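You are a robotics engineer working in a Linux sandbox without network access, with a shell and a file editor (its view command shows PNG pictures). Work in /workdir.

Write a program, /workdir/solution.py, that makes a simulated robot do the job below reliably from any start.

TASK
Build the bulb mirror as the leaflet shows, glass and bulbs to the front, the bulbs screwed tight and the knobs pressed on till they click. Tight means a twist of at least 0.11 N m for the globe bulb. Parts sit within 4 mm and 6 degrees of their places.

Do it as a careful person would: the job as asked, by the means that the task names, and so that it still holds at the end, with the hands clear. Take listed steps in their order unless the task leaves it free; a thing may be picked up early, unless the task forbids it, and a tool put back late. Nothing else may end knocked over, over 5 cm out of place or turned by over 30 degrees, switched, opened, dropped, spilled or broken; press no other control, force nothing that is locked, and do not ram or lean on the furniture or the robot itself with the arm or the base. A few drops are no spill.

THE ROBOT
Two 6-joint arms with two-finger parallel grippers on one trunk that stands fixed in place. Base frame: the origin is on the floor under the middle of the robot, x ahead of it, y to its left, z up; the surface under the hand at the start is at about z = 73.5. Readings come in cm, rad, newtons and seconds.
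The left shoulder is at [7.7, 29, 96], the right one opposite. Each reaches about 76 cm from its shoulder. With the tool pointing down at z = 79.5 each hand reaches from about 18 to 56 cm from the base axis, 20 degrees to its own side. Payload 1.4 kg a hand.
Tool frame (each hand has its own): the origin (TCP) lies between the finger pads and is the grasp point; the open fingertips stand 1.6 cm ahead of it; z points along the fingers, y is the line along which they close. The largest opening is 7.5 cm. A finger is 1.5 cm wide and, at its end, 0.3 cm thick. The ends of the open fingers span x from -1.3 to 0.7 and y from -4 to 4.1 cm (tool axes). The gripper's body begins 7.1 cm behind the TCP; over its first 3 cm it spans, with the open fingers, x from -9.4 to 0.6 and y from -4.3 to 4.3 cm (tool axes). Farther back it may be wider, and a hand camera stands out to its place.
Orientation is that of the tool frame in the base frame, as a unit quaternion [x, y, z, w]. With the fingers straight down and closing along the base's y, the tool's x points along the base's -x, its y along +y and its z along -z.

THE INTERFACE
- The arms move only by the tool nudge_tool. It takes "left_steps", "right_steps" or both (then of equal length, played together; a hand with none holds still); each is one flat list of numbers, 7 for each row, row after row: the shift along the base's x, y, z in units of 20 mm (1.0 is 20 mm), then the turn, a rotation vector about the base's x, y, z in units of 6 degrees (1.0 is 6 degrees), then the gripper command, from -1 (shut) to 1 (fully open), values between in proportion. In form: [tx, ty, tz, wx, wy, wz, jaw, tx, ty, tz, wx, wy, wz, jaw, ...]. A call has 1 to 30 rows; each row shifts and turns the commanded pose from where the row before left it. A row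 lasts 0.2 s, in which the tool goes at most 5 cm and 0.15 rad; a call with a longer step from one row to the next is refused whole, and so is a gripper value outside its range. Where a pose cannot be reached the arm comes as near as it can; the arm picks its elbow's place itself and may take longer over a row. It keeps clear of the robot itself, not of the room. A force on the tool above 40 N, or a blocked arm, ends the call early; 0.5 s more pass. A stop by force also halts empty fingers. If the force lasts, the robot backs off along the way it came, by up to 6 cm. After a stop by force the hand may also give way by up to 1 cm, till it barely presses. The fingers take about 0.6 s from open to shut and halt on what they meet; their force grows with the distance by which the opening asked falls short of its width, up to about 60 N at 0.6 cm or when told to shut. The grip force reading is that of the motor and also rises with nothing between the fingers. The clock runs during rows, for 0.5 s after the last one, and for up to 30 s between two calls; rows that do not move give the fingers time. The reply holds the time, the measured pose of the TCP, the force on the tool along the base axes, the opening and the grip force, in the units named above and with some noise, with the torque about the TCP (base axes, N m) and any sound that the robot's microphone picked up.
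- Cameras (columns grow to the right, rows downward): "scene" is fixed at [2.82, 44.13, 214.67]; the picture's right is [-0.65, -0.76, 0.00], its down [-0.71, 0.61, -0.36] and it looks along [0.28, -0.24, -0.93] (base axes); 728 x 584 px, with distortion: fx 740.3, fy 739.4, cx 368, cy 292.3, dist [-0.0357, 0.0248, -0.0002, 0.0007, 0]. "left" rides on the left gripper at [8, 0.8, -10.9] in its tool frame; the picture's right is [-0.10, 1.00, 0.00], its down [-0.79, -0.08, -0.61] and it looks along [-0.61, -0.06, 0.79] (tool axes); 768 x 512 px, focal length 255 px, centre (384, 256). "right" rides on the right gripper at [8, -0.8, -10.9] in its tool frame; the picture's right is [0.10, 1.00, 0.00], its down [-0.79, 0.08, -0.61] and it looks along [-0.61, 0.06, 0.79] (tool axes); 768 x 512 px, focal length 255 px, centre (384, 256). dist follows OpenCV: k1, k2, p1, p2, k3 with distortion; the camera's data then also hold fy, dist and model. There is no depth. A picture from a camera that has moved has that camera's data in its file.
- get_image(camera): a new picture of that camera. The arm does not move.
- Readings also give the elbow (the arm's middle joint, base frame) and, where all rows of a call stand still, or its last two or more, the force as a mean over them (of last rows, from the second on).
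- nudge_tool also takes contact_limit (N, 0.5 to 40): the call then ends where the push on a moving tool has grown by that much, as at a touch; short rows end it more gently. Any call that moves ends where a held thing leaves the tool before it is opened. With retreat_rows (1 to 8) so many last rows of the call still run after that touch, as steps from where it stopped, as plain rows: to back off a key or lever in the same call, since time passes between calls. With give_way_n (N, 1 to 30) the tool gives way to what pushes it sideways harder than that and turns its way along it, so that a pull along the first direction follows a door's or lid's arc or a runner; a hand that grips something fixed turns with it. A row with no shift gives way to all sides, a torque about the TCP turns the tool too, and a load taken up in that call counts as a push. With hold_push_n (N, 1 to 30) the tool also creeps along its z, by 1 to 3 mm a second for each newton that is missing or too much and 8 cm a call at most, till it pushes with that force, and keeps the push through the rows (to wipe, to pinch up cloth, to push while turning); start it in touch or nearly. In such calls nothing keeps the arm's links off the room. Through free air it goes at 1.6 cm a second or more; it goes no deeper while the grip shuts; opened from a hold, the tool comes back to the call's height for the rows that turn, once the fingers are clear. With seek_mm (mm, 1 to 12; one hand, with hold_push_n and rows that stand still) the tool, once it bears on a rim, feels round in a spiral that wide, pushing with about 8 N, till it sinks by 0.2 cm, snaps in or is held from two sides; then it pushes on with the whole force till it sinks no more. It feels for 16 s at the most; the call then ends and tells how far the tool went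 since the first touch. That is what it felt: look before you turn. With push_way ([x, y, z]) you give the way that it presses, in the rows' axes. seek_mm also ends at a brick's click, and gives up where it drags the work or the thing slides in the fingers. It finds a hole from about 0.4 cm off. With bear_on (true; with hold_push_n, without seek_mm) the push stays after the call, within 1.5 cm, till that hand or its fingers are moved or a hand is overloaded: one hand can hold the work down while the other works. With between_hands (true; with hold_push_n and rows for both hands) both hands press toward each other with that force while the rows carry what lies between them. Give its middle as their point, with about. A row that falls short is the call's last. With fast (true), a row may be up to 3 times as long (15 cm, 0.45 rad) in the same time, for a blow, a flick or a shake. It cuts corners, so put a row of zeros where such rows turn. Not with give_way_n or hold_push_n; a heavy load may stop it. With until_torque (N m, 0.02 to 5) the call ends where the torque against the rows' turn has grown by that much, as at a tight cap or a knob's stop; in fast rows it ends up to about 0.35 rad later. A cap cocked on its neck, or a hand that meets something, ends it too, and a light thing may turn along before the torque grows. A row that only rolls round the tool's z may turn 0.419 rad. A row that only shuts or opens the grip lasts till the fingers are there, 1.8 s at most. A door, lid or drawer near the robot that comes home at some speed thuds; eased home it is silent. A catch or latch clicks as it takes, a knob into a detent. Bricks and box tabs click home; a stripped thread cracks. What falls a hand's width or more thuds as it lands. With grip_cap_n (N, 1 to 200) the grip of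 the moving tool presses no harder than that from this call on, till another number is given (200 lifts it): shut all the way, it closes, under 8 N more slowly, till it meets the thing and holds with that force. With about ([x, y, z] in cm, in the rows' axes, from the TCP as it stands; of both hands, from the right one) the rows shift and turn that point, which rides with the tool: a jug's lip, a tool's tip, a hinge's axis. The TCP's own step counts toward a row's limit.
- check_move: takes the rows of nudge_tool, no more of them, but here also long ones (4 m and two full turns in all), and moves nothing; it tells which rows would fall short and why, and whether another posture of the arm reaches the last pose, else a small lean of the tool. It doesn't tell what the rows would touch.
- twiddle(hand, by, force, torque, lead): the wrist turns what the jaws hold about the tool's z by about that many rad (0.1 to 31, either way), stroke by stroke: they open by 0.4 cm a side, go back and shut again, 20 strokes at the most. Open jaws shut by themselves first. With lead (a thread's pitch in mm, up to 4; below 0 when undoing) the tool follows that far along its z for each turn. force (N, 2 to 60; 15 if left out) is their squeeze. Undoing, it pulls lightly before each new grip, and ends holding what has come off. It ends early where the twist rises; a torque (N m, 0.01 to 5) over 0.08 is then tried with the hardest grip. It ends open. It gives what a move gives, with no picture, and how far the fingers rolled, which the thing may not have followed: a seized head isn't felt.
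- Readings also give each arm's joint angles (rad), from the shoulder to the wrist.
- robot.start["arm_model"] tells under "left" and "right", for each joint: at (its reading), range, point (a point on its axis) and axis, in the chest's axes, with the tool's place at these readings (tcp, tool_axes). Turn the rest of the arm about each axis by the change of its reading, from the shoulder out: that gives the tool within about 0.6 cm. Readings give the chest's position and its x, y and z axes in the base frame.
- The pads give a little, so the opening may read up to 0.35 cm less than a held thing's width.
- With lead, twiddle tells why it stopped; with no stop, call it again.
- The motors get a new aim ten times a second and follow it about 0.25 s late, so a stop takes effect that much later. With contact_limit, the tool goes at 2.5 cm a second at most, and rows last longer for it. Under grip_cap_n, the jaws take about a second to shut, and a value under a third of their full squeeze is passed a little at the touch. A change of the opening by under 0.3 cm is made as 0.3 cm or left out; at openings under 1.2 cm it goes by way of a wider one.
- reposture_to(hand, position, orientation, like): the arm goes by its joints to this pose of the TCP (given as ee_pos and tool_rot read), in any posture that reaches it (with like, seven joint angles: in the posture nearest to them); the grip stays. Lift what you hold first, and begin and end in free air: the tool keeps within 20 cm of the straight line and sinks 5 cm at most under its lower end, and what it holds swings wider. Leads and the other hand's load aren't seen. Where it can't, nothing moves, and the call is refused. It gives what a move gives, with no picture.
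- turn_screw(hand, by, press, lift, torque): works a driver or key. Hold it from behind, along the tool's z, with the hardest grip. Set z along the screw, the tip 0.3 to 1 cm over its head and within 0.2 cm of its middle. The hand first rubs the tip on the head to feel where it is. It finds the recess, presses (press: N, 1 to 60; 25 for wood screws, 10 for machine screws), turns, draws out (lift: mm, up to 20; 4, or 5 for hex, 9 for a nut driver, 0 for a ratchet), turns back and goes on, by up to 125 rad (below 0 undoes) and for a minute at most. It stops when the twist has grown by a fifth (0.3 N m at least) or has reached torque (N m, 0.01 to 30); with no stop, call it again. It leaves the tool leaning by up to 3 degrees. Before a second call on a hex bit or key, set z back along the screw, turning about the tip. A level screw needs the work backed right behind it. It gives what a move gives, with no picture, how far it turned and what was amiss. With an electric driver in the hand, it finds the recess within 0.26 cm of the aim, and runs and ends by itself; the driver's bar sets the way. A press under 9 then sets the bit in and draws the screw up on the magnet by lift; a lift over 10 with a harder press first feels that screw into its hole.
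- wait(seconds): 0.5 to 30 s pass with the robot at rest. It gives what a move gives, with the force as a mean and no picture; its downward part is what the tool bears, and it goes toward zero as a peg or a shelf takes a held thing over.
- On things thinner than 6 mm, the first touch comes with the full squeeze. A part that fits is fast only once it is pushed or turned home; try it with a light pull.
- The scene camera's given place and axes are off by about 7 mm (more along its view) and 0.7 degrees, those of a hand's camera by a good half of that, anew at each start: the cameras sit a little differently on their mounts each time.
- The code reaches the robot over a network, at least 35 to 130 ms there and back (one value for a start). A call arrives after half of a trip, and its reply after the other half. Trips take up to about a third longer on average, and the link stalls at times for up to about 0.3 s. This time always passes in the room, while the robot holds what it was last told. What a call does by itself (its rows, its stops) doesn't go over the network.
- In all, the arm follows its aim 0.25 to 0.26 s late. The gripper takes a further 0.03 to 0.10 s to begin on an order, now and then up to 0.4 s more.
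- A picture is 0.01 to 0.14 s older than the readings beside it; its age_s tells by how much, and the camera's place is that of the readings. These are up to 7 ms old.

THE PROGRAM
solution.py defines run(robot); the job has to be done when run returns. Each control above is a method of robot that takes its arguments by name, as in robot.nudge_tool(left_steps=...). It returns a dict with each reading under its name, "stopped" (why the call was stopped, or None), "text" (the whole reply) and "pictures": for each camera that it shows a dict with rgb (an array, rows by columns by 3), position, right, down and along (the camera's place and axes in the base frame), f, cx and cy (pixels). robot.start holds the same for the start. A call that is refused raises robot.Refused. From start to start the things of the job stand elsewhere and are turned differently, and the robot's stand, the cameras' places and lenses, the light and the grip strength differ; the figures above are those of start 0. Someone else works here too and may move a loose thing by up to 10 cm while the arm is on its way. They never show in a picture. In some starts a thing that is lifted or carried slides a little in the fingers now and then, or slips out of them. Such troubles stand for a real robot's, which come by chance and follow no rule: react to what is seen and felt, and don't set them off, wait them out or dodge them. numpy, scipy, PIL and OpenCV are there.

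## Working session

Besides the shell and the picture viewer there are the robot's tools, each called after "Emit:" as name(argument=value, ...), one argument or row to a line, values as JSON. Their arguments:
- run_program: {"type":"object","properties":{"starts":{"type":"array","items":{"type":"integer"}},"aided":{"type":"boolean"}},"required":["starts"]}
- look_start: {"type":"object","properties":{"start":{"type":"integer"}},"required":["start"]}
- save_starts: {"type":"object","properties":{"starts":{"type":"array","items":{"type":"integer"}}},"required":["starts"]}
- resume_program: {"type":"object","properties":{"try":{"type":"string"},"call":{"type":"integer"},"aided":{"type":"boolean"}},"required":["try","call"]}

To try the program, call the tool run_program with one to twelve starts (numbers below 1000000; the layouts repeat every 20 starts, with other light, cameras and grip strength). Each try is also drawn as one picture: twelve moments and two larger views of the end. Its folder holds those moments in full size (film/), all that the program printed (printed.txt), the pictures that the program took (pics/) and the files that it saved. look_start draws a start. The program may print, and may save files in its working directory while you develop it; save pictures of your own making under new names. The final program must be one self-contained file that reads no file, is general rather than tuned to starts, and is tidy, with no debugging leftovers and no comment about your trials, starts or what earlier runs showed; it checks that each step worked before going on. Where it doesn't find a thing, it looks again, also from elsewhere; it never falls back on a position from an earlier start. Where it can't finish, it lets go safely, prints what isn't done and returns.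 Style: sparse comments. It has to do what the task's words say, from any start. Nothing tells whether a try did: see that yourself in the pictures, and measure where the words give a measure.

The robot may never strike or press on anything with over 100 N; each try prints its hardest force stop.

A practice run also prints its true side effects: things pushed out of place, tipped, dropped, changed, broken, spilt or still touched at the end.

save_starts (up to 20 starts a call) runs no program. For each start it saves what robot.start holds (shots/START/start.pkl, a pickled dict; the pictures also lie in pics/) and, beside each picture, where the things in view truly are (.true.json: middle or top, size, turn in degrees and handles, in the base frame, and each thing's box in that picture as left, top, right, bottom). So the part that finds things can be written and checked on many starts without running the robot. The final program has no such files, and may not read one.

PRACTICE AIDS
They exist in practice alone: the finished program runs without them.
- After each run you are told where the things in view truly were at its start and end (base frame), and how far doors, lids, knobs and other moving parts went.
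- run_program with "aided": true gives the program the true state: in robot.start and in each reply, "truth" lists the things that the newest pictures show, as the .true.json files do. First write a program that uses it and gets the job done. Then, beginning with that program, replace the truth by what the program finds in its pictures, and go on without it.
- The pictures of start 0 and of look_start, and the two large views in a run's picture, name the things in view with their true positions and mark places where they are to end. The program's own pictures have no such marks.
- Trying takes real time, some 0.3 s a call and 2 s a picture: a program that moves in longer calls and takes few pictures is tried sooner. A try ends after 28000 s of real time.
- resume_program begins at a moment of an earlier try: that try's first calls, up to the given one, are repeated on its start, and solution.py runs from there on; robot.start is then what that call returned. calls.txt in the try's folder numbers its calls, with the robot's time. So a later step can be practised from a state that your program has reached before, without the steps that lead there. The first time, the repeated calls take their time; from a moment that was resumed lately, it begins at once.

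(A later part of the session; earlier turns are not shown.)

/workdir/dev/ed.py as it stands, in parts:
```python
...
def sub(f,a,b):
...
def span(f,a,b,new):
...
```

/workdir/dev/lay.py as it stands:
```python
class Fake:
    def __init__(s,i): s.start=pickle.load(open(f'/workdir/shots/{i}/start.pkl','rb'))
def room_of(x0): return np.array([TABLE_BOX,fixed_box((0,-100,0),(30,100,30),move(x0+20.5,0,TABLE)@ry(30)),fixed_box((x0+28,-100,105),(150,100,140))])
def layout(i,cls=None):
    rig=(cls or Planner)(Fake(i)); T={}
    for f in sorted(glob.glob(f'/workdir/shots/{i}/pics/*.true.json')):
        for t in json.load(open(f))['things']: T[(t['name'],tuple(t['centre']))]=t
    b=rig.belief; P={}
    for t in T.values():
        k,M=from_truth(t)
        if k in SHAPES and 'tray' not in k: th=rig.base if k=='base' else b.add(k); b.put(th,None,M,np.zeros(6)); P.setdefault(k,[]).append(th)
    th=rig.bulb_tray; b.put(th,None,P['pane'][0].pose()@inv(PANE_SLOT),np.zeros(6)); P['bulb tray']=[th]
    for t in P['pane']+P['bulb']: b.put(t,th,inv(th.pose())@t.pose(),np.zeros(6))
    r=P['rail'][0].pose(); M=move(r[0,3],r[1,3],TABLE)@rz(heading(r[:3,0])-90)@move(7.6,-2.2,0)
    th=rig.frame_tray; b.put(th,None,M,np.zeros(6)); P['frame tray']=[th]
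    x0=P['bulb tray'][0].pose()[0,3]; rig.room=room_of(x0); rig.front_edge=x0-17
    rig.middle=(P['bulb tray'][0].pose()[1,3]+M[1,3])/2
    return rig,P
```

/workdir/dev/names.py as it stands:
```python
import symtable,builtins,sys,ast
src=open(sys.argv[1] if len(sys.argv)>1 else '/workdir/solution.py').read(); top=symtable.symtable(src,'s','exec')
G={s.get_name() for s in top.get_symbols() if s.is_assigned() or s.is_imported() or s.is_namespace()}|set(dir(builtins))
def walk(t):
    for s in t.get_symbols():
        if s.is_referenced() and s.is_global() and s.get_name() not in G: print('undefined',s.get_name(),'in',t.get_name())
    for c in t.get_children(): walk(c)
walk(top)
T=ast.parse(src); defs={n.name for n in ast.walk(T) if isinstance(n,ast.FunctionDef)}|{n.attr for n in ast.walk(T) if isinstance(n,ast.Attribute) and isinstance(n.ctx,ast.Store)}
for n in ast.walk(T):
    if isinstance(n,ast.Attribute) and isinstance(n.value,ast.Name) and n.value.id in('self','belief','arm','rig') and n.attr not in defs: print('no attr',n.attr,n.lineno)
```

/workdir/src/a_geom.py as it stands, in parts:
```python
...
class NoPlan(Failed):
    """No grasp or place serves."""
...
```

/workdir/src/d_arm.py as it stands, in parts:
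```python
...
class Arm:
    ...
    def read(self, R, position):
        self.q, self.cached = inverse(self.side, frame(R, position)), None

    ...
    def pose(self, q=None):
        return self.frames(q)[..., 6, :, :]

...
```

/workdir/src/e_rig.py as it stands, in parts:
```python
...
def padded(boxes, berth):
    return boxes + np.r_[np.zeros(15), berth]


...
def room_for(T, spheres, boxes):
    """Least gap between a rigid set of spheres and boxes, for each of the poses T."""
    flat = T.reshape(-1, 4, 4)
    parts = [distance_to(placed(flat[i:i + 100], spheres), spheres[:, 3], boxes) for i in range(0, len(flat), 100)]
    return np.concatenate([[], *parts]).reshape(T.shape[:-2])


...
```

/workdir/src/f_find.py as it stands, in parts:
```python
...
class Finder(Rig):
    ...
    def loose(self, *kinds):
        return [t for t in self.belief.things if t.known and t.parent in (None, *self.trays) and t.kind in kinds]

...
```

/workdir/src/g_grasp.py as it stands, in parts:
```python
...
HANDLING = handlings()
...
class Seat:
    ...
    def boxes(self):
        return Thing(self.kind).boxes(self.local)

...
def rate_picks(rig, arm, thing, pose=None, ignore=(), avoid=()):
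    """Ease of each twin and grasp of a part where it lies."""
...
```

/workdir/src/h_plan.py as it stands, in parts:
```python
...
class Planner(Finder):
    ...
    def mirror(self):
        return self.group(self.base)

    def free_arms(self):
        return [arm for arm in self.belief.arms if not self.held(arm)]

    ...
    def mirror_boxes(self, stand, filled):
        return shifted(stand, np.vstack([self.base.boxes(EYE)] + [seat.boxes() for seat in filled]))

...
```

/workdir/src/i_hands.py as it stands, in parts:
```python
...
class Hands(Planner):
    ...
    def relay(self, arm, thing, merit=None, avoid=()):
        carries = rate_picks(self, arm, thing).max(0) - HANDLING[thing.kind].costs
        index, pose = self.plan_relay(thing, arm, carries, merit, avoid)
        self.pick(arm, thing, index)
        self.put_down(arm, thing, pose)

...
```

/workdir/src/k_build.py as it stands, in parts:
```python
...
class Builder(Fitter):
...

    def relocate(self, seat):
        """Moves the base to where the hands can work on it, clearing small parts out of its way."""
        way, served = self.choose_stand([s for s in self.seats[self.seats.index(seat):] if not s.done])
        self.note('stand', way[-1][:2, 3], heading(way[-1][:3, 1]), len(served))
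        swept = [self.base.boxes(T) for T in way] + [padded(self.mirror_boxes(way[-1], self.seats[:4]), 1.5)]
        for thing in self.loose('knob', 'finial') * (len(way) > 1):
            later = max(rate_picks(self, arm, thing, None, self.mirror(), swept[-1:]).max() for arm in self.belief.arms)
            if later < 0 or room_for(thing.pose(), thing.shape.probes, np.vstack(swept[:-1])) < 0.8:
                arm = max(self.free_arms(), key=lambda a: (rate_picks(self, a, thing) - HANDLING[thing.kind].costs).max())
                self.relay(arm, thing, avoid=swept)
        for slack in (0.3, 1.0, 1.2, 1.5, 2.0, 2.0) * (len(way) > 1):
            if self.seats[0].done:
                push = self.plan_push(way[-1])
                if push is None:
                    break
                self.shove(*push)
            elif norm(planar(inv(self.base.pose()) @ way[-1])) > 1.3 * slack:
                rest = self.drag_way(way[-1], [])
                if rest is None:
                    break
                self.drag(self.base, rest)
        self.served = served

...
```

```bash
cd /workdir; cat src/h_plan.py; cat dev/xf.py dev/common.py dev/mk.sh dev/planall.sh dev/plan0.py
```

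```text
# ---------------------------------------------------------------- planning

FOOTPRINT = np.c_[np.stack(grid(np.linspace(-13.5, 13.5, 15), np.linspace(-5, 5, 6), [1.6]), 1), np.full(90, 1.3)]


def best_sequence(values, first, trips, tolls):
    """The column for each row that gives the most value less the costs of the first trip and the later ones."""
    total, choices = values[-1], []
    for row, toll in zip(values[-2::-1], tolls[::-1]):
        onward = total - toll * trips
        total = row + onward.max(1)
        choices.append(onward.argmax(1))
    plan = [(total - first).argmax()]
    for choice in choices[::-1]:
        plan.append(choice[plan[-1]])
    return plan


class Planner(Finder):
    """Chooses hands, grasps and where the mirror stands."""

    def __init__(self, robot):
        super().__init__(robot)
        self.seats, self.front_edge, self.middle, self.homes, self.flaws = mirror_seats(), None, None, {}, []

    def group(self, thing):
        return [t for t in self.belief.things if t.known and thing in (t, t.parent)]

    def mirror(self):
        return self.group(self.base)

    def free_arms(self):
        return [arm for arm in self.belief.arms if not self.held(arm)]

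    def seat_pose(self, seat):
        """Where a seat truly is, given how the parts that carry it stand."""
        hosts = [host.thing.pose() @ inv(host.local) for host in seat.hosts] or [self.base.pose()]
        if len(hosts) == 1:
            return hosts[0] @ seat.local
        keys = apply(seat.local, seat.how.keys + Z * seat.how.stroke)
        a, b = apply(hosts[1], keys[0]), apply(hosts[0], keys[1])
        return move((a + b) / 2) @ rz(heading(b - a)) @ move(-keys.mean(0)) @ seat.local

    def mirror_boxes(self, stand, filled):
        return shifted(stand, np.vstack([self.base.boxes(EYE)] + [seat.boxes() for seat in filled]))

    def rate_seat(self, arm, seat, stand=None, grasp=None):
        """Ease of each twin and grasp at a seat, with the earlier seats filled."""
        stand = self.base.pose() if stand is None else stand
        before = self.seats[:self.seats.index(seat)]
        gone = self.loose(*{s.kind for s in before if not s.done} - {seat.kind}) + [seat.thing]
        boxes = np.vstack([self.obstacles(arm, gone + self.mirror(), other_arm=False), self.mirror_boxes(stand, before)])
        poses, wanted = (seat.poses, seat.free) if grasp is None else (seat.approach(grasp[None]), True)
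        return comfort(self, arm, stand @ poses, boxes, seat.how.width + 0.8, wanted=wanted)

    def offset(self, tray):
        return norm(difference(tray.pose(), self.homes[tray])[:2]) if tray in self.homes else 0

    def pulls(self, thing):
        """The distances by which the tray of a large part can be drawn toward the robot."""
        tray = thing.parent
        if tray is None or thing.kind in SMALL:
            return [0]
        most = min(10.5 - self.offset(tray), tray.pose()[0, 3] - 38)
        return np.linspace(0, most, int(most / 3.6) + 2) if most > 1.5 else [0]

    def supply_costs(self, thing, ignore=(), pull=None):
        """For each arm, what it costs to get a part into each grasp."""
        if pull is None:
            each = [self.supply_costs(thing, ignore, pull) for pull in self.pulls(thing)]
            return {arm: np.min([costs[arm] for costs in each], 0) for arm in self.belief.arms}
        how, carrier, costs = HANDLING[thing.kind], thing.parent or thing, {}
        home = carrier.local
        carrier.local = home @ move(0, -pull, 0)
        ease = {arm: rate_picks(self, arm, thing, ignore=ignore).max(0) for arm in self.belief.arms}
        carrier.local = home
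        direct = {arm: np.where(ease[arm] > 0, np.maximum(1.4 - ease[arm], 0) / 2, 20) for arm in ease}
        for arm in self.belief.arms:
            if thing.kind in SMALL or thing.kind == 'rail':
                regrasp = 1.0 + direct[arm].min() if thing.kind != 'rail' else 20
            else:
                regrasp = np.where(how.pairings(), (2.3 + 0.2 * how.costs + direct[self.other(arm)])[:, None], 20).min(0)
            costs[arm] = np.minimum(direct[arm], regrasp) + (0.4 + pull / 40) * (pull > 0)
        return costs

    def supplies(self, seats):
        """The supply costs for each of the coming seats, with the easiest parts used first."""
        costs, gone = [], []
        for kind, group in itertools.groupby(seats, lambda seat: seat.kind):
            parts, count = self.loose(kind), len(list(group))
            each = sorted((self.supply_costs(thing, gone) for thing in parts),
                          key=lambda cost: sum(c.mean() for c in cost.values()))
            costs += (each + [{arm: np.zeros(1) for arm in self.belief.arms}] * count)[:count]
            gone += parts
        return costs

    def stands(self, ignore):
        """Poses of the base on the free table between the trays."""
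        x, y, yaw = grid(self.front_edge + np.arange(6, 34, 2), self.middle + np.arange(-10, 11, 2),
                         np.arange(-60, 61, 10))
        T = move(x, y, TABLE) @ rz(yaw - 90)
        parts = [t.boxes() for t in self.loose('post', 'rail')] + [TRUNK]
        return T[self.fits(T, ignore, 0.8) & (room_for(T, FOOTPRINT, np.vstack(parts)) > 2.8)]

    def leeway(self, T, ignore=()):
        """Free space round the base at each of the poses T."""
        boxes = [self.obstacles(None, [*self.mirror(), *ignore], other_arm=False)[1:], TRUNK]
        boxes += [tray.boxes(home) for tray, home in self.homes.items()]
        return np.minimum(room_for(T, FOOTPRINT, np.vstack(boxes)), T[..., 0, 3] - self.front_edge - 4.5)

    def fits(self, T, ignore, berth):
        return self.leeway(T, ignore) > berth

    def presentable(self, T):
        """Whether the mirror may be left there: facing the robot, and all on the table."""
        return (abs(heading(T[:, :3, 1])) < 36) & (placed(T, FOOTPRINT)[..., 0].min(-1) > self.front_edge - 0.5)

    def reach_merits(self, seat, supply, T):
        """How well a seat is served at each stand, going by the arms' reach alone."""
        best = np.full(len(T), -9.0)
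        for arm in self.belief.arms:
            free = seat.free & (supply[arm] < 5)
            poses = (inv(arm.root) @ T)[:, None, None] @ seat.poses[free]
            cramped = ((poses @ inv(FLANGE))[..., :3, 3] < (23, 99, 92)).all(-1)
            room = joint_room(inverse(arm.side, poses) - arm.errors[0]) - 2 - 99 * cramped
            ease = np.full((len(T),) + free.shape, -9.0)
            ease[:, free] = ease_of(room.min(-1))
            best = np.maximum(best, (seat.merit(ease.swapaxes(0, 1))[0] - supply[arm]).max(1))
        return best

    def stand_merit(self, seat, supply, stand, wary):
        """How well a seat is served at one stand; wary, it marks down what is only just possible."""
        merit = -9
        for arm in self.belief.arms:
            ease = self.rate_seat(arm, seat, stand)
            merit = max(merit, (seat.merit(ease - wary * np.clip(2.5 * (1.2 - ease), 0, 1.2))[0] - supply[arm]).max())
        return min(merit + 1.5, 1) if seat.kind in ('knob', 'finial') else merit

    def choose_stand(self, seats):
        """Plans where the base stands for each coming seat; gives the way to the first stand and the seats it serves."""
        small, here = self.loose(*SMALL), self.base.pose()
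        T = self.stands(small)
        T = np.concatenate([[here], T[norm(planar(inv(here) @ T)) > 1.3]])
        supplies, merits = self.supplies(seats), np.ones((len(seats), len(T)))
        for row, seat, supply in zip(merits, seats, supplies):
            if seat.kind not in ('knob', 'finial'):
                allowed = np.flatnonzero(self.presentable(T) | (seat.kind != 'bulb'))
                row[:] = -9
                for part in np.array_split(allowed, len(allowed) // 100 + 1):
                    row[part] = self.reach_merits(seat, supply, T[part])
        trips = 1.2 + cdist(T[:, :2, 3], T[:, :2, 3]) / 30 + 1.2 * cdist(T[:, :2, 0], T[:, :2, 0])
        first = trips[0] * (1.3 if self.seats[0].done else 0.35)
        trips, first = (costs + 0.7 * ~self.fits(T, [], 0.8) for costs in (trips, first))
        np.fill_diagonal(trips, 0)
        first[0] = 0
        checked = merits < -2
        for attempt in range(90):
            values = np.where(merits > -2, merits + (0.1 + attempt / 100) * checked, -30)
            plan = best_sequence(values, first, trips, [1.3 + 2 * (a.kind == b.kind) for a, b in zip(seats, seats[1:])])
            count = np.argmax(np.r_[np.diff(plan) != 0, True]) + 1
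            fresh = [(i, k) for i, k in enumerate(plan[:count if attempt > 15 else None]) if not checked[i, k]]
            for i, k in fresh:
                checked[i, k], merits[i, k] = True, self.stand_merit(seats[i], supplies[i], T[k], k > 0)
            if not fresh and merits[0, plan[0]] > -2:
                way = self.drag_way(T[plan[0]], small) if plan[0] else T[:1]
                if way is not None and not (plan[0] and self.seats[0].done and self.plan_push(way[-1]) is None):
                    return way, seats[:count]
                first[plan[0]] = 99
        raise NoPlan(f'there is no place for the mirror from which a {seats[0].kind} can be fitted')

    def drag_way(self, goal, ignore):
        """Close poses along which the base can slide to a goal, or None."""
        start, rng = level(self.base.pose()), self.belief.rng
        yaw = wrap(heading(goal[:3, 0]) - heading(start[:3, 0]))
        best = None
        for attempt in range(60):
            centres = [start[:3, 3], goal[:3, 3]]
            shares = [0, 1]
            if attempt:
                via = np.r_[max(goal[0, 3] + rng.normal(0, 4), self.front_edge + 6), self.middle + rng.normal(0, 2), TABLE]
                centres[1:1], shares[1:1] = [via, via], [rng.random() * 0.3, 1 - rng.random() * 0.3]
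            knots = np.c_[centres, np.array(shares) * yaw / 4]
            knots = np.vstack([knots[:1]] + [subdivide(a, b, 0.7)[1:] for a, b in zip(knots, knots[1:])])
            way = move(knots[:, :3]) @ rz(heading(start[:3, 0]) + knots[:, 3] * 4)
            if self.fits(way[2:], ignore, 0.1).all():
                cost = len(way) + 30 * (not self.fits(way[2:], [], 0.1).all()) \
                    + 20 * (not self.fits(way[4:], ignore, 0.7).all() if len(way) > 4 else 0)
                if best is None or cost < best[0]:
                    best = cost, way
                if cost == len(way) and not attempt:
                    break

    def choose_handle(self, thing, way, handles, costs, opening, berth=0.0):
        """The arm and the tool pose on the base or tray that follow a way farthest, and how many poses that is."""
        riders = np.vstack([t.boxes(EYE if t is thing else t.local) for t in self.group(thing)])
        riders = padded(np.delete(riders, 0 if thing is self.base else 2, 0), berth)
        poses, options = stack(handles, handles @ move(0, 0, -4)), []
        for arm in self.free_arms():
            boxes = self.obstacles(arm, self.group(thing), other_arm=False)
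            count, least, going = np.zeros(len(handles), int), np.full(len(handles), 9.0), True
            for i in sorted({*range(0, len(way), 3), len(way) - 1}):
                near = np.vstack([boxes, shifted(way[i], riders)])
                ease = comfort(self, arm, way[i] @ poses, near, opening, wanted=going)
                going = ease > 0
                count[going], least[going] = i + 1, np.minimum(least, ease)[going]
            score = count / len(way) * 8 + least * (count > 0) - costs
            options.append((score.max(), arm, handles[score.argmax()], count[score.argmax()]))
        return max(options, key=lambda option: option[0])[1:]

    def rate_push(self, start, k, length=None):
        """Arm, tool pose just off the base and the number of strides for which push k is possible."""
        way = start @ PUSH_ARCS[k, :length]
        way = way[:1 + np.argmin(np.r_[self.fits(way[1:], [], min(self.leeway(start) - 0.1, 0.6)), False])]
        handles, costs = fingertip_handles()
        arm, handle, count = self.choose_handle(self.base, way, PUSH_PLACES[k] @ STANDOFF @ handles, costs, 0, 1.3)
        return arm, handle, max(count - 1, 0)

    def plan_push(self, goal):
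        """Index and length of the first of two pushes that bring the base nearest to a goal; None if none gains."""
        start, ends = level(self.base.pose()), PUSH_ARCS[:, 1:]
        rest, strides = planar(inv(start @ ends) @ goal), np.arange(ends.shape[1]) + 1
        effort = 1.1 + strides / 30 + 9 * (strides < 3)
        second = cdist(rest.reshape(-1, 3), planar(ends).reshape(-1, 3)).reshape(ends.shape[:2] * 2) + effort
        # What has gone too far away can hardly be pushed back.
        first = effort + np.maximum((start @ ends)[..., 0, 3] - max(start[0, 3], goal[0, 3], 45), 0)
        tried = set()
        for _ in range(250):
            costs = np.minimum(second.min((2, 3)), norm(rest)) + first
            k, i = np.unravel_index(costs.argmin(), costs.shape)
            m, j = np.unravel_index(second[k, i].argmin(), ends.shape[:2])
            if costs[k, i] > norm(planar(inv(start) @ goal)):
                break
            if k not in tried:
                tried.add(k)
                first[k, self.rate_push(start, k)[2]:] = 99
                continue
            if second[k, i, m, j] >= norm(rest[k, i]):
                return k, i + 2
            count = min(self.rate_push(move(beyond, 0, 0) @ start @ ends[k, i], m)[2] for beyond in (0, 1.3))
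            if count > j:
                return k, i + 2
            alike = norm(planar(inv(ends[k, i]) @ ends)) < 2.5
            second[alike, m if count else slice(m - m % 3, m - m % 3 + 3), count:] += 5
        return None

    def tray_pull(self, thing, arm, merit):
        """How far a part's tray has to come forward for the part to be gripped well."""
        return max(self.pulls(thing), key=lambda pull: (merit - self.supply_costs(thing, pull=pull)[arm]).max())

    def choose_part(self, seat):
        """The part and the arm for a seat, with the merit of each grasp there; None where nothing serves."""
        merits = {arm: seat.merit(self.rate_seat(arm, seat))[0] for arm in self.belief.arms}
        options = []
        for thing in self.loose(seat.kind):
            for arm, costs in self.supply_costs(thing).items():
                score = (merits[arm] - costs).max()
                if score > -2:
                    options.append((score - 0.8 * seat.tried.count((thing, arm)), thing, arm, merits[arm]))
        return max(options, key=lambda option: option[0])[1:] if options else None

    def plan_handover(self, thing, arm, merit, gives):
        """The giver's grasp, this hand's grasp and the pose in which a part changes hands."""
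        how, giver, rng = HANDLING[thing.kind], self.other(arm), self.belief.rng
        boxes = np.vstack([self.obstacles(arm, [thing], other_arm=False), TRUNK])
        pairs = np.argwhere(how.pairings() & (gives > -6)[:, None] & (merit > -2))
        count = 2500
        for i, j in pairs[np.argsort(-gives[pairs[:, 0]] - merit[pairs[:, 1]])][:80]:
            tilt = 14 if thing.kind == 'pane' else 60
            T = move(rng.uniform((27, -20, 86), (52, 25, 104), (count, 3))) @ rz(rng.uniform(0, 360, count)) \
                @ rx(rng.normal(0, tilt, count)) @ ry(rng.normal(0, tilt, count)) @ move(-centre_of(thing))
            q = [hand.solve(T[:, None] @ G @ move(0, 0, [0, -4])) for hand, G in zip((giver, arm), how.grasps[[i, j]])]
            room = np.minimum(joint_room(q[0]).min(1), joint_room(q[1]).min(1))
            order = np.argsort(-np.minimum(room, 14) - 40 * T[:, 2, 2] * (thing.kind == 'pane'))
            for k in order[room[order] > 6][:60]:
                if room_for(T[k], thing.shape.probes, boxes) > 2.5 \
                        and self.clearance(giver, q[0][k], boxes[:-2]).min() > 1.5 \
                        and self.clearance(arm, q[1][k], boxes[:-2]).min() > 1.5 \
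                        and self.clearance(arm, q[1][k], giver.boxes(q[0][k, 0], 1), how.width + 2).min() > 0.4:
                    return i, j, T[k]
        raise NoPlan(f'the {thing.kind} cannot be passed from hand to hand')

    def plan_relay(self, thing, arm, carries, merit=None, avoid=()):
        """A grasp with which to move a small part, and a free spot from which a grasp of merit can take it."""
        how, rng, count = HANDLING[thing.kind], self.belief.rng, 600
        boxes = np.vstack([self.obstacles(arm, [thing], other_arm=False), TRUNK, *avoid])
        spots = np.c_[self.front_edge + rng.uniform(3, 34, count), self.middle + arm.side * rng.uniform(-12, 46, count),
                      np.full(count, TABLE)]
        spots[:, 2] = self.floor_at(spots)
        free = room_for(move(spots), np.array([[0, 0, 1.5, 1.2]]), boxes[boxes[:, 11] + boxes[:, 14] > TABLE + 1])
        spots = spots[free > 2]
        options = []
        for spot in spots[np.argsort(norm(spots - thing.pose()[:3, 3]))][::max(1, len(spots) // 24)]:
            there = rate_picks(self, arm, thing, move(spot), avoid=avoid[-1:])
            carry = carries + there.max(0)
            score = carry.max() + (0 if merit is None else (there.max(0) + merit).max())
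            options.append((score - 0.025 * len(options), carry.argmax(), move(spot) @ how.twins[there[:, carry.argmax()].argmax()]))
        best = max(options, key=lambda option: option[0], default=[-9])
        if best[0] < -2:
            raise NoPlan(f'there is no free spot for the {thing.kind}')
        return best[1:]
LIMIT=2700
@guarded
def run(robot):
    s=Dev(Spy(robot)); s.build(); s.stand_down(); print('DONE',[x.kind for x in s.seats if not x.done],s.flaws,s.reply['time_s'],round(time.time()-s.robot.t0))

class Dev(Builder):
    def look(s,arm,things=None):
        v=super().look(arm,things); snap(s,v)
        print('  look',s.robot.calls,arm.name[0],brief(v.matches))
        return v
    def find(s,v,t):
        ok=super().find(v,t)
        if ok: print('  found',t.kind,t.pose()[:3,3],heading(t.pose()[:3,0]).round())
        return ok
    def note(s,tag,*w):
        if tag in('lined up','fetched','done','surveyed'): return checkpoint(s,tag)
        if tag=='overview': return snap(s,w[0])
        if tag=='trouble':
            s.troubles=getattr(s,'troubles',0)+1
            if s.troubles>getattr(s,'most',9): raise Hopeless('dev: too many troubles')
            import traceback; return print('TROUBLE',s.robot.calls,repr(w[0]),' < '.join(f.name for f in traceback.extract_tb(w[0].__traceback__)[:0:-1]))
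        if len(w)<3 or not isinstance(w[1],Thing): return print(tag.upper() if tag in('seat','stand') else tag,*w)
        arm,thing,goal=w[:3]
        if tag=='grasp': d=log6(inv(goal)@arm.pose()); return print(tag,thing.kind,s.robot.calls,d[:3],d[3:]/DEG)
        d=log6(inv(goal)@thing.pose()); key=HANDLING[thing.kind].keys[0]; R=goal[:3,:3]
        sd=np.sqrt(np.diag(R.T@s.belief.doubt(thing,s.base,apply(thing.pose(),key))@R))
        print(tag,s.robot.calls,'d',d[:3],(d[3:]/DEG).round(1),'sd',(sd*10).round(1),'F',arm.force@R,'gap',arm.gap,*['%.1f'%v for v in w[3:]])
def guarded(f):
    def run(robot):
        try: f(robot)
        except Exception:
            import traceback; print(traceback.format_exc()[-900:])
    return run
#!/bin/bash
cd /workdir; cat src/[a-x]_*.py dev/aid.py dev/dbg.py dev/common.py dev/$1.py > solution.py; python -c "import ast;ast.parse(open('solution.py').read())"
cd /workdir; o=${1:-0}; (timeout 560 python dev/plan0.py $(seq $o $((o+${2:-20}/2-1))) > /tmp/a.txt 2>&1 &  timeout 560 python dev/plan0.py $(seq $((o+${2:-20}/2)) $((o+${2:-20}-1))) > /tmp/b.txt 2>&1; wait); cat /tmp/a.txt /tmp/b.txt > /tmp/c.txt; grep -c OK /tmp/c.txt; grep "FAIL\|TROUBLE\|Error" /tmp/c.txt; awk '{n=gsub(/STAND/,"STAND"); p=gsub(/ p[lr][0-9]/,"&"); if(n>2||p>4) print}' /tmp/c.txt
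exec(open('/workdir/dev/lib.py').read()); exec(open('/workdir/dev/lay.py').read())
f=lambda T:'(%.0f,%.0f|%.0f)'%(*T[:2,3],heading(T[:3,1]))
class Dry(Builder):
    def say(s,w): s.out.append(w)
    def note(s,tag,*w):
        if tag=='stand': s.say('STAND(%.0f,%.0f|%.0f)x%d'%(*w[0],w[1],w[2]))
        if tag=='trouble':
            s.say('TROUBLE[%s]'%w[0]); s.n=getattr(s,'n',0)+1
            if s.n>5: raise Hopeless('many')
    def noise(s,a,b): r=s.rng; return move(*r.normal(0,a,2),0)@rz(r.normal(0,b))
    def drag(s,thing,way):
        handles,width=(wall_handles(),2.25) if thing is s.base else (rim_handles(),0.5)
        arm,h,n=s.choose_handle(thing,way,*handles,width+1.2)
        if n<min(4,len(way)): raise NoPlan('no hand can move the '+thing.kind)
        s.say('%s%s%d/%d'%('d' if thing is s.base else 'tray',arm.name[0],n,len(way))); thing.local=way[n-1]@s.noise(0.25,0.8)
    def shove(s,k,length):
        arm,h,n=s.rate_push(level(s.base.pose()),k,length)
        s.base.local=s.base.local@PUSH_ARCS[k,n]@s.noise(0.25+0.025*n,1+0.12*n); s.say('p%s%d'%(arm.name[0],n)+f(s.base.local))
    def pick(s,arm,thing,j):
        s.belief.respin(thing,HANDLING[thing.kind].twins[rate_picks(s,arm,thing)[:,j].argmax()]); thing.origin=thing.pose()
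        s.belief.put(thing,arm,inv(HANDLING[thing.kind].grasps[j]),np.zeros(6))
    def put_down(s,arm,thing,pose): s.say('relay'); s.belief.put(thing,None,pose,np.zeros(6))
    def hand_over(s,arm,thing,merit):
        how=HANDLING[thing.kind]; i,j,T=s.plan_handover(thing,arm,merit,rate_picks(s,s.other(arm),thing).max(0)-how.costs); s.say('hand'); thing.origin=thing.pose()
        s.belief.put(thing,arm,inv(how.grasps[j]),np.zeros(6))
    def fit(s,arm,seat,thing):
        span=s.orient(arm,seat,thing); s.say(seat.kind[:2]+arm.name[0].upper()+(str(span) if seat.kind=='bulb' else ''))
        s.belief.put(thing,s.base,seat.local,np.zeros(6)); seat.thing=thing; seat.done=True
    def back_off(s): pass
    def inspect(s): pass
def plan(i):
    global s
    t0=time.time(); s,P=layout(i%20,Dry); s.rng=np.random.default_rng(i); s.belief.rng=np.random.default_rng(i); s.out=[f(s.base.pose())]
    s.area=np.array([(s.front_edge-1,s.bulb_tray.pose()[1,3]-24),(s.front_edge+37,s.frame_tray.pose()[1,3]+22)])
    try: s.assemble()
    except Hopeless as e: s.say('HOPELESS')
    print(i,'%.0fs'%(time.time()-t0),'OK' if all(x.done for x in s.seats) else 'FAIL',' '.join(s.out),flush=True)
if __name__=='__main__':
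    for i in map(int,sys.argv[1:]): plan(i)
```

```bash
cd /workdir; cat dev/ed.py; cat src/i_hands.py
```

```text
def path(f): return '/workdir/'+(f if '/' in f else 'src/'+f+'.py')
def sub(f,a,b):
    f=path(f); s=open(f).read(); assert a in s,(f,a); open(f,'w').write(s.replace(a,b))
def span(f,a,b,new):
    f=path(f); s=open(f).read(); i=s.index(a); j=s.index(b,i+1) if b else len(s); open(f,'w').write(s[:i]+new+s[j:])


# ---------------------------------------------------------------- looking, picking and moving things

class Lost(Failed):
    """A thing is not where it was believed to be."""

    def __init__(self, thing, dropped=False):
        super().__init__(f'the {thing.kind} ' + ('has slipped from the fingers' if dropped else 'is not where it was'))
        self.thing, self.dropped = thing, dropped


GRIP = {'post': 55, 'rail': 55, 'pane': 55, 'bulb': 20, 'knob': 55, 'finial': 25}
RATTLE = {'bulb': (spread((0.05, 0.05, 0.1), (8, 8, 0)), PIVOT), 'pane': (spread((0.25, 0.05, 0.03), (1.8, 0, 0.3)), EYE)}


def rattled(thing, share=1.0):
    """How a part may have shifted in its holder."""
    sigma, pivot = RATTLE[thing.kind]
    return thing, share * sigma, thing.local @ pivot


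def centred(local, thing):
    """A part's pose in the hand once the pads have squared it up."""
    axes = local[:3, :3]
    k = abs(axes[1]).argmax()
    if thing.kind not in SMALL:
        twist = np.cross(axes[:, k] * np.sign(axes[1, k]), Y)
    else:
        twist = np.zeros(3) if thing.kind == 'bulb' else np.cross(axes[:, 2], unit(axes[:, 2] * (1, 0, 1)))
    local = exp6(np.r_[0, 0, 0, twist]) @ local
    return move(-Y * apply(local, centre_of(thing))[1]) @ local


def around(T, radius, heights):
    angle, z = grid(np.arange(8) * np.pi / 4, heights)
    return apply(T, np.c_[radius * np.cos(angle), radius * np.sin(angle), z])


class Hands(Planner):
    """Skills of the two hands."""

    def note(self, *words):
        pass

    def send(self, arm, path, **options):
        through = super().send(arm, path, **options)
        for hand in self.belief.arms:
            thing = self.held(hand)
            if thing and hand.gap < max(HANDLING[thing.kind].widths.min() - 0.7, 0.08):
                self.belief.put(thing, None, thing.pose(), spread(3, 30))
                raise Lost(thing, dropped=True)
        return through

    def sighted(self, view, thing, shifts=()):
        """Whether a thing shows in a picture, if need be after allowing for shifts (what, how much, about where)."""
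        found = view.matches.get(thing)
        for shift in shifts:
            if found is None or found.good:
                break
            before = self.belief.P.copy()
            self.belief.loosen(*shift)
            found = self.belief.match(view, thing)
            if found and found.good and found.score > 0.5:
                self.belief.update(*found.measurement)
                view.matches.update(self.belief.observe(view))
            else:
                self.belief.P = before
            found = view.matches.get(thing)
        return bool(found and found.good)

    def mirror_seen(self):
        """Whether the newest picture shows the mirror, perhaps a little off its place."""
        shifts = [(self.base, spread((k, k, 0.02), (0.1, 0.1, 4 * k))) for k in (0.3, 1.1)]
        parts = [t for t in self.mirror() if t in self.view.matches and t.kind in ('base', 'post', 'rail')]
        return any(self.view.matches[t].good for t in parts) or any(self.sighted(self.view, t, shifts) for t in parts)

    def spot(self, arm, thing):
        """Looks at a thing that lies on the table or is held."""
        view = self.look(arm)
        if thing is self.base:
            return self.mirror_seen()
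        if isinstance(thing.parent, Arm):
            shifts = [(thing, spread((k, 0.02, k), (1, 8 * k, 1)), EYE) for k in (0.25, 0.7)]
        else:
            movers = [t for t in (thing.parent, thing) if t and not self.sighted(view, t)]
            shifts = [(t, spread((k, k, 0.03), (0.2, 0.2, 4 * k))) for k in (0.4, 1.2) for t in movers]
            if thing.kind in RATTLE and thing.parent:
                shifts = [rattled(thing, 1.5)] + shifts
        return self.sighted(view, thing, shifts)

    def sweep_boxes(self, arm, sweep):
        load = self.held(arm)
        return np.vstack([arm.boxes(q, 1) for q in sweep] + [load.boxes(arm.pose(q) @ load.local) for q in sweep if load])

    def watch(self, arm, points, sweep=(), near=(13, 28), rate=None):
        """Brings the arm's camera to bear on points, clear of the other arm's coming poses (joint readings)."""
        boxes = np.vstack([self.obstacles(arm)] + ([self.sweep_boxes(self.other(arm), sweep)] if len(sweep) else []))
        q, seen, eye = vantages(self, arm, points, boxes, self.obstacles(arm, sight=True), near)
        if not len(q) or seen.max() == 0:
            return False
        sight = eye - points.mean(0)
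        score = 3 * seen / seen.max() - norm(sight) / 12 - abs(q - arm.q).max(1) / 4 + (rate(unit(sight)) if rate else 0)
        for k in np.argsort(-score)[:3]:
            try:
                self.go(arm, q[k])
                return True
            except Blocked:
                continue
        return False

    def park(self, arm):
        """Takes an arm out to its side; where the other one has it hemmed in, that one goes first."""
        aside = {hand: tool((27, 42 * hand.side, 104), 20 * hand.side, 15) for hand in self.belief.arms}
        try:
            self.go(arm, aside[arm])
        except Blocked:
            for hand in (self.other(arm), arm):
                self.go(hand, aside[hand])

    def make_way(self, arm, sweep):
        """Takes an idle arm out of the space that the other one is about to use."""
        if self.clearance(arm, arm.q, self.sweep_boxes(self.other(arm), sweep))[0] < 2.5 and not self.held(arm):
            self.park(arm)

    def travel(self, arm, T):
        """Moves a hand through free space, with the idle one out of its way."""
        if not joint_room(arm.solve(T)) > 1.5:
            raise Blocked(f'a place lies out of the {arm.name} arm\'s reach')
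        self.make_way(self.other(arm), subdivide(arm.q, arm.solve(T), 15 * DEG)[1:])
        try:
            self.go(arm, T)
        except Blocked:
            if self.held(self.other(arm)):
                raise
            self.park(self.other(arm))
            self.go(arm, T)

    def close_in(self, arm, thing, grasp, opening):
        """Brings the open fingers round a thing, looking on the way."""
        self.grip(arm, opening)
        self.travel(arm, thing.pose() @ grasp @ move(0, 0, -4))
        for back in (4, 2.4):
            expected = thing.pose() @ grasp
            if not self.spot(arm, thing) and back == 4:
                raise Lost(thing)
            change = norm(difference(thing.pose() @ grasp, expected) * (1, 1, 1, 6, 6, 6))
            if change > 0.6:
                (self.travel if change > 1.5 and back == 4 else self.step)(arm, thing.pose() @ grasp @ move(0, 0, -back))
            self.step(arm, thing.pose() @ grasp @ move(0, 0, -2.4 * (back == 4)))
        if norm(difference(thing.pose() @ grasp, arm.pose())[:3]) > 0.15:
            self.step(arm, thing.pose() @ grasp)

    def clasp(self, arm, thing, width):
        """Shuts the fingers on a part."""
        if not max(width - 0.5, 0.08) < self.grip(arm, 0, grip_cap_n=GRIP[thing.kind]) < width + 0.35:
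            self.let_go(arm, max(width, arm.gap))
            raise Lost(thing)
        local = centred(inv(arm.pose()) @ thing.pose(), thing)
        self.belief.put(thing, arm, local, spread((0.12, 0.04, 0.12), (0.6, 2, 0.6)), EYE)

    def seize(self, arm, thing, index):
        how = HANDLING[thing.kind]
        self.close_in(arm, thing, how.grasps[index], how.widths[index] + SPARE[thing.kind])
        self.note('grasp', arm, thing, thing.pose() @ how.grasps[index])
        self.clasp(arm, thing, how.widths[index])

    def pick(self, arm, thing, index):
        for alike in self.loose(thing.kind) * (thing.kind in RATTLE):
            self.belief.loosen(*rattled(alike))
        self.belief.respin(thing, HANDLING[thing.kind].twins[rate_picks(self, arm, thing)[:, index].argmax()])
        self.seize(arm, thing, index)
        thing.origin = thing.pose()
        arm.anchor()
        self.line(arm, move(Z * LIFT) @ arm.pose(), 0.8)
        self.spot(arm, thing)

    def let_go(self, arm, width, back=3.5):
        self.grip(arm, width + 0.9)
        arm.anchor()
        self.line(arm, arm.pose() @ move(0, 0, -back), 1.0)
        self.step_clear(arm, 0.7)

    def step_clear(self, arm, berth):
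        """Draws an empty hand up or back until nothing is near it or between its fingers."""
        up, back = np.array([(0, 0), (0, 1.5), (1.5, 0), (0, 3), (3, 0), (2, 2), (0, 5), (5, 0), (4, 4), (8, 2)]).T
        ends = move(up[:, None] * Z) @ arm.pose() @ move(0, 0, -back)
        q, boxes = arm.solve(ends), self.obstacles(arm)
        free = np.minimum(self.clearance(arm, q, boxes, 0), self.clearance(arm, q, boxes))
        passing = self.clearance(arm, (q + arm.q) / 2, boxes)
        best = np.where(passing >= min(passing[0], 1) - 0.1, np.minimum(free, berth), -9).argmax()
        if free[best] > free[0] + 0.2:
            arm.anchor()
            self.line(arm, ends[best])

    def hand_over(self, arm, thing, merit):
        """The other hand fetches a part and passes it to this one; gives this hand's grasp."""
        how, giver = HANDLING[thing.kind], self.other(arm)
        i, j, meeting = self.plan_handover(thing, arm, merit, rate_picks(self, giver, thing).max(0) - how.costs)
        self.pick(giver, thing, i)
        self.travel(giver, meeting @ inv(thing.local))
        self.spot(giver, thing)
        self.seize(arm, thing, j)
        self.let_go(giver, how.widths[i], 4)
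        self.spot(arm, thing)
        return j

    def put_down(self, arm, thing, pose):
        """Lowers a part until it stands, and lets go."""
        self.travel(arm, move(Z * 2.5) @ pose @ inv(thing.local))
        self.spot(arm, thing)
        self.step(arm, move(Z * 0.9) @ pose @ inv(thing.local))
        arm.brace()
        rest = arm.force[2]
        for height in np.arange(0.5, -0.9, -0.3):
            self.step(arm, move(Z * height) @ pose @ inv(thing.local))
            if arm.force[2] - rest > 2.5:
                break
        self.relax(arm)
        self.belief.put(thing, None, move(*thing.pose()[:2, 3], pose[2, 3]) @ frame(pose[:3, :3], np.zeros(3)),
                        spread((0.4, 0.4, 0.05), (0.3, 0.3, 2)))
        self.let_go(arm, arm.gap + 0.2)

    def relay(self, arm, thing, merit=None, avoid=()):
        carries = rate_picks(self, arm, thing).max(0) - HANDLING[thing.kind].costs
        index, pose = self.plan_relay(thing, arm, carries, merit, avoid)
        self.pick(arm, thing, index)
        self.put_down(arm, thing, pose)

    def fetch(self, arm, thing, merit):
        """Gets a part into a grasp of merit; gives that grasp's index."""
        for _ in range(3):
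            ease = rate_picks(self, arm, thing).max(0)
            score = merit + np.where(ease > 0, ease / 2, -20)
            if score.max() > (max(merit.max() - 0.5, -2) if thing.kind in SMALL else -2):
                break
            if thing.kind not in SMALL:
                return self.hand_over(arm, thing, merit)
            try:
                self.relay(arm, thing, merit)
            except NoPlan:
                break
        if score.max() < -2:
            raise NoPlan(f'the {thing.kind} cannot be gripped as it has to be')
        self.pick(arm, thing, score.argmax())
        return score.argmax()

    def look_over(self, arm, thing, near=(16, 28)):
        """Takes a good look at a thing from somewhere else."""
        probes = thing.shape.probes
        points = apply(thing.pose(), probes[:: len(probes) // 20 + 1, :3])
        self.watch(arm, np.vstack([points + Z * (0.3 + probes[0, 3]), around(move(points.mean(0)), 2.5, [1.5])]),
                   near=near, rate=lambda u: u[:, 2] + 0.3 * self.belief.rng.normal(size=len(u)))
        return self.spot(arm, thing)

    def haul(self, arm, thing, way):
        """Slides what the hand grips along the table, making up for the arm's give; tells whether the grip held."""
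        arm.brace()
        hold, rest, width = inv(thing.pose()) @ arm.pose(), arm.force[2], arm.gap
        for poses in np.array_split(way, len(way) // 5 + 1) + [way[-1:]] * 4:
            left = difference(way[-1], thing.pose())
            if norm(left[:2]) < 0.35 and abs(left[5]) < 1.5 * DEG or norm(arm.force) > 24:
                break
            lift = move(Z * np.clip((arm.force[2] - rest + 1) / 25, -0.15, 0.3))
            arm.anchor()
            moved = self.trace(arm, lift @ poses @ inv(level(thing.pose())) @ arm.pose(), 1.2)
            self.note('haul', left, arm.force, arm.torque, arm.gap)
            if arm.gap < width / 2:
                return False
            thing.local = level(arm.pose() @ inv(hold))
            if not moved:
                break
        self.relax(arm)
        thing.local = level(arm.pose() @ inv(hold))
        return True

    def unsettle(self, arm, thing, shift, degrees):
        """Takes the base or a tray to be only about where the hand has slid it."""
        self.belief.put(thing, None, thing.local, spread((0, 0, 0.05), 0.2))
        self.belief.loosen(thing, spread((shift, shift, 0), (0, 0, degrees)), move(arm.pose()[:3, 3]))

    def drag(self, thing, way):
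        """Slides the bare base or a tray along the table, as far along the way as one grip allows."""
        handles, width = (wall_handles(), 2.25) if thing is self.base else (rim_handles(), 0.5)
        arm, handle, count = self.choose_handle(thing, way, *handles, width + 1.2)
        if count < min(4, len(way)):
            raise NoPlan(f'no hand can move the {thing.kind}')
        self.note('drag', arm.name, count, len(way))
        self.make_way(self.other(arm), arm.solve(way[:count:4] @ handle))
        self.close_in(arm, thing, handle, width + 1.3)
        if not max(width - 0.55, 0.05) < self.grip(arm, 0, grip_cap_n=55) < width + 0.45:
            self.let_go(arm, width + 0.3)
            raise Lost(thing)
        doubt = 1 if self.haul(arm, thing, way[1:count]) else 3
        self.unsettle(arm, thing, 0.5 * doubt, 4 * doubt)
        self.let_go(arm, width + 0.3, 4)
        if not self.spot(arm, thing) and not self.look_over(arm, thing, (22, 32)):
            raise Lost(thing)

    def shove(self, k, length):
        """Pushes the base, with what stands on it, low down with the shut fingertips."""
        arm, handle, count = self.rate_push(level(self.base.pose()), k, length)
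        self.note('shove', arm.name, PUSH_PLACES[k][:2, 3], k % 3, count)
        self.make_way(self.other(arm), arm.solve(self.base.pose() @ PUSH_ARCS[k, :count + 1:3] @ handle))
        self.close_in(arm, self.base, handle, 0)
        way = level(self.base.pose()) @ PUSH_ARCS[k, :count + 1]
        poses, tip = way @ PUSH_PLACES[k] @ move(0.2, 0, 0) @ inv(PUSH_PLACES[k] @ STANDOFF) @ handle, (-0.3, 0, 1.6)
        arm.brace()
        rest, force = arm.force[2], 6.5 * (way[0] @ PUSH_PLACES[k])[:3, 0]
        for part in np.array_split(poses, count // 4 + 1) + [poses[-1:]] * 3:
            arm.anchor()
            ramp = np.minimum(np.arange(len(part)) / 2 + 0.5, 1)[:, None]
            moved = self.trace(arm, part, 1.0, ramp * arm.flex(force, tip))
            force = Z * 0.8 * (arm.force[2] - rest)
            off = norm((apply(poses, tip) - apply(arm.pose(), tip))[:, :2])
            self.note('push', off.argmin(), off.min().round(2), apply(arm.pose(), tip)[2] - TABLE, arm.force)
            if not moved or off.argmin() == count or norm(arm.force) > 26:
                break
        self.base.local = way[off.argmin()]
        self.note('guess', planar(self.base.local) * (1, 1, 3.5))
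        self.unsettle(arm, self.base, 0.4 + 0.02 * count, 1.5 + 0.25 * count)
        self.relax(arm)
        aside = move(-(self.base.local @ PUSH_PLACES[k])[:3, 0]) @ arm.pose()
        self.trace(arm, np.concatenate([between(arm.pose(), aside), between(aside, aside @ move(0, 0, -3.5))]))
        self.look(arm)
        if not self.look_over(arm, self.base, (22, 32)):
            raise Lost(self.base)
        self.note('truly', planar(self.base.local) * (1, 1, 3.5))

    def miss(self, thing, goal):
        """How far a held part's leading points lie beside their way home, and how far above home."""
        keys = HANDLING[thing.kind].keys
        offsets = apply(inv(goal) @ thing.pose(), keys) - keys
        return norm(offsets[:, :2]).max(), offsets[:, 2].mean()

    def carry_to(self, arm, thing, T, **options):
        tip = apply(thing.local, HANDLING[thing.kind].keys.mean(0))
        return self.step(arm, T @ inv(thing.local), tip, 0.25 if thing.kind in ('pane', 'rail') else 0.6, **options)

    def press(self, arm, thing, goal, light, hard=None, floor=-1.2):
        """Feeds a part home until it resists with light newtons, or with hard ones once it is nearly there;
        gives the heights and pushes on the way."""
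        stroke, axis = HANDLING[thing.kind].stroke, goal()[:3, 2]
        rest, push, felt, self.sounds = arm.force, 0, [], []
        arm.brace()
        for _ in range(40):
            height = self.miss(thing, goal())[1]
            limit = hard if hard and height < stroke - 0.35 else light
            if push > 3 and limit > 10:
                self.bear_down(arm, thing, axis, rest, limit)
                break
            if push > limit or height < floor:
                break
            stride = 0.35 if height > stroke - 0.9 else np.clip(height - 0.5, 0.3, 2.5)
            stride = 0.25 if push > 4 else min(stride, height - floor + 0.1)
            moved = self.carry_to(arm, thing, goal() @ move(0, 0, height - stride))
            push = (arm.force - rest) @ axis
            self.note('press', arm, thing, goal(), push)
            felt.append((self.miss(thing, goal())[1], push))
            if self.heard('snap', 'click') or not moved:
                break
        return felt

    def bear_down(self, arm, thing, axis, rest, limit):
        """Builds up a straight push on a part until it clicks."""
        start = thing.pose()[:3, 3]
        for _ in range(12):
            force = arm.force - rest
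            change = 0.7 * (force - axis * (force @ axis)) - axis * 6
            arm.anchor()
            moved = self.follow(arm, subdivide(arm.q, arm.q + arm.flex(change, thing.local[:3, 3]))[1:], 0.7, rest=2)
            self.note('bear', (thing.pose()[:3, 3] - start).round(2), arm.force - rest)
            if self.heard('snap', 'click') or not moved or (arm.force - rest) @ axis > limit:
                break
```

```bash
cd /workdir; cat > dev/t.py <<'EOF'
exec(open('/workdir/dev/ed.py').read())
span('k_build',"        swept = [self.base.boxes(T) for T in way]","        for slack in",'''        if len(way) > 1:
            self.clear_way(way, {seat.kind for seat in served})
''')
sub('k_build',"    def relocate(self, seat):",'''    def clear_way(self, way, needed):
        """Moves the small parts that the base would run into, or hem in where they are needed."""
        swept = [self.base.boxes(T) for T in way] + [padded(self.mirror_boxes(way[-1], self.seats[:4]), 1.5)]
        for thing in self.loose('knob', 'finial'):
            hit = room_for(thing.pose(), thing.shape.probes, np.vstack(swept[:-1])) < 0.8
            later = max(rate_picks(self, arm, thing, None, self.mirror(), swept[-1:]).max() for arm in self.belief.arms)
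            if hit or later < 0 and thing.kind in needed:
                for arm in sorted(self.free_arms(), key=lambda a: (HANDLING[thing.kind].costs - rate_picks(self, a, thing)).min()):
                    try:
                        self.relay(arm, thing, avoid=swept)
                        break
                    except NoPlan:
                        continue
                else:
                    if hit:
                        raise NoPlan(f'a {thing.kind} lies in the way of the base')

    def relocate(self, seat):''')
sub('dev/xf.py','2700','4200')
EOF
python dev/t.py; cat > dev/planall.sh <<'EOF'
cd /workdir; o=${1:-0}; (timeout 560 python dev/plan0.py $(seq $o $((o+${2:-20}/2-1))) > /tmp/a.txt 2>&1 &  timeout 560 python dev/plan0.py $(seq $((o+${2:-20}/2)) $((o+${2:-20}-1))) > /tmp/b.txt 2>&1; wait); cat /tmp/a.txt /tmp/b.txt > /tmp/c.txt; grep -c OK /tmp/c.txt; grep "FAIL\|TROUBLE\|Error" /tmp/c.txt | cut -c1-330 | head -8
EOF
timeout 500 python dev/plan0.py 12 13 32 33 | cut -c1-400; sh dev/mk.sh xf; python dev/names.py 2>&1 | tail -3
```

```text
12 33s FAIL (42,5|-116) STAND(43,2|-60)x6 dl22/22 poL poL trayr5/5 paR raL fiL fiL TROUBLE[there is no place for the mirror from which a knob can be fitted] TROUBLE[there is no place for the mirror from which a knob can be fitted] TROUBLE[there is no place for the mirror from which a knob can be fitted] TROUBLE[there is no place for the mirror from which a knob can be fitted] TROUBLE[there is no p
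13 33s FAIL (42,-4|120) STAND(41,-7|-60)x6 dl49/66 dr18/18 poL poL trayr5/5 paR raL fiR fiR TROUBLE[there is no place for the mirror from which a knob can be fitted] TROUBLE[there is no place for the mirror from which a knob can be fitted] TROUBLE[there is no place for the mirror from which a knob can be fitted] TROUBLE[there is no place for the mirror from which a knob can be fitted] TROUBLE[ther
32 31s FAIL (42,5|-116) STAND(43,2|-60)x6 dl22/22 poL poL trayr5/5 paR raL fiL fiL TROUBLE[there is no place for the mirror from which a knob can be fitted] TROUBLE[there is no place for the mirror from which a knob can be fitted] TROUBLE[there is no place for the mirror from which a knob can be fitted] TROUBLE[there is no place for the mirror from which a knob can be fitted] TROUBLE[there is no p
33 38s FAIL (42,-4|120) STAND(41,-7|-60)x6 dl52/66 dr16/16 poL poL trayr5/5 paR raL fiR fiR TROUBLE[there is no place for the mirror from which a knob can be fitted] TROUBLE[there is no place for the mirror from which a knob can be fitted] TROUBLE[there is no place for the mirror from which a knob can be fitted] TROUBLE[there is no place for the mirror from which a knob can be fitted] TROUBLE[ther
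```

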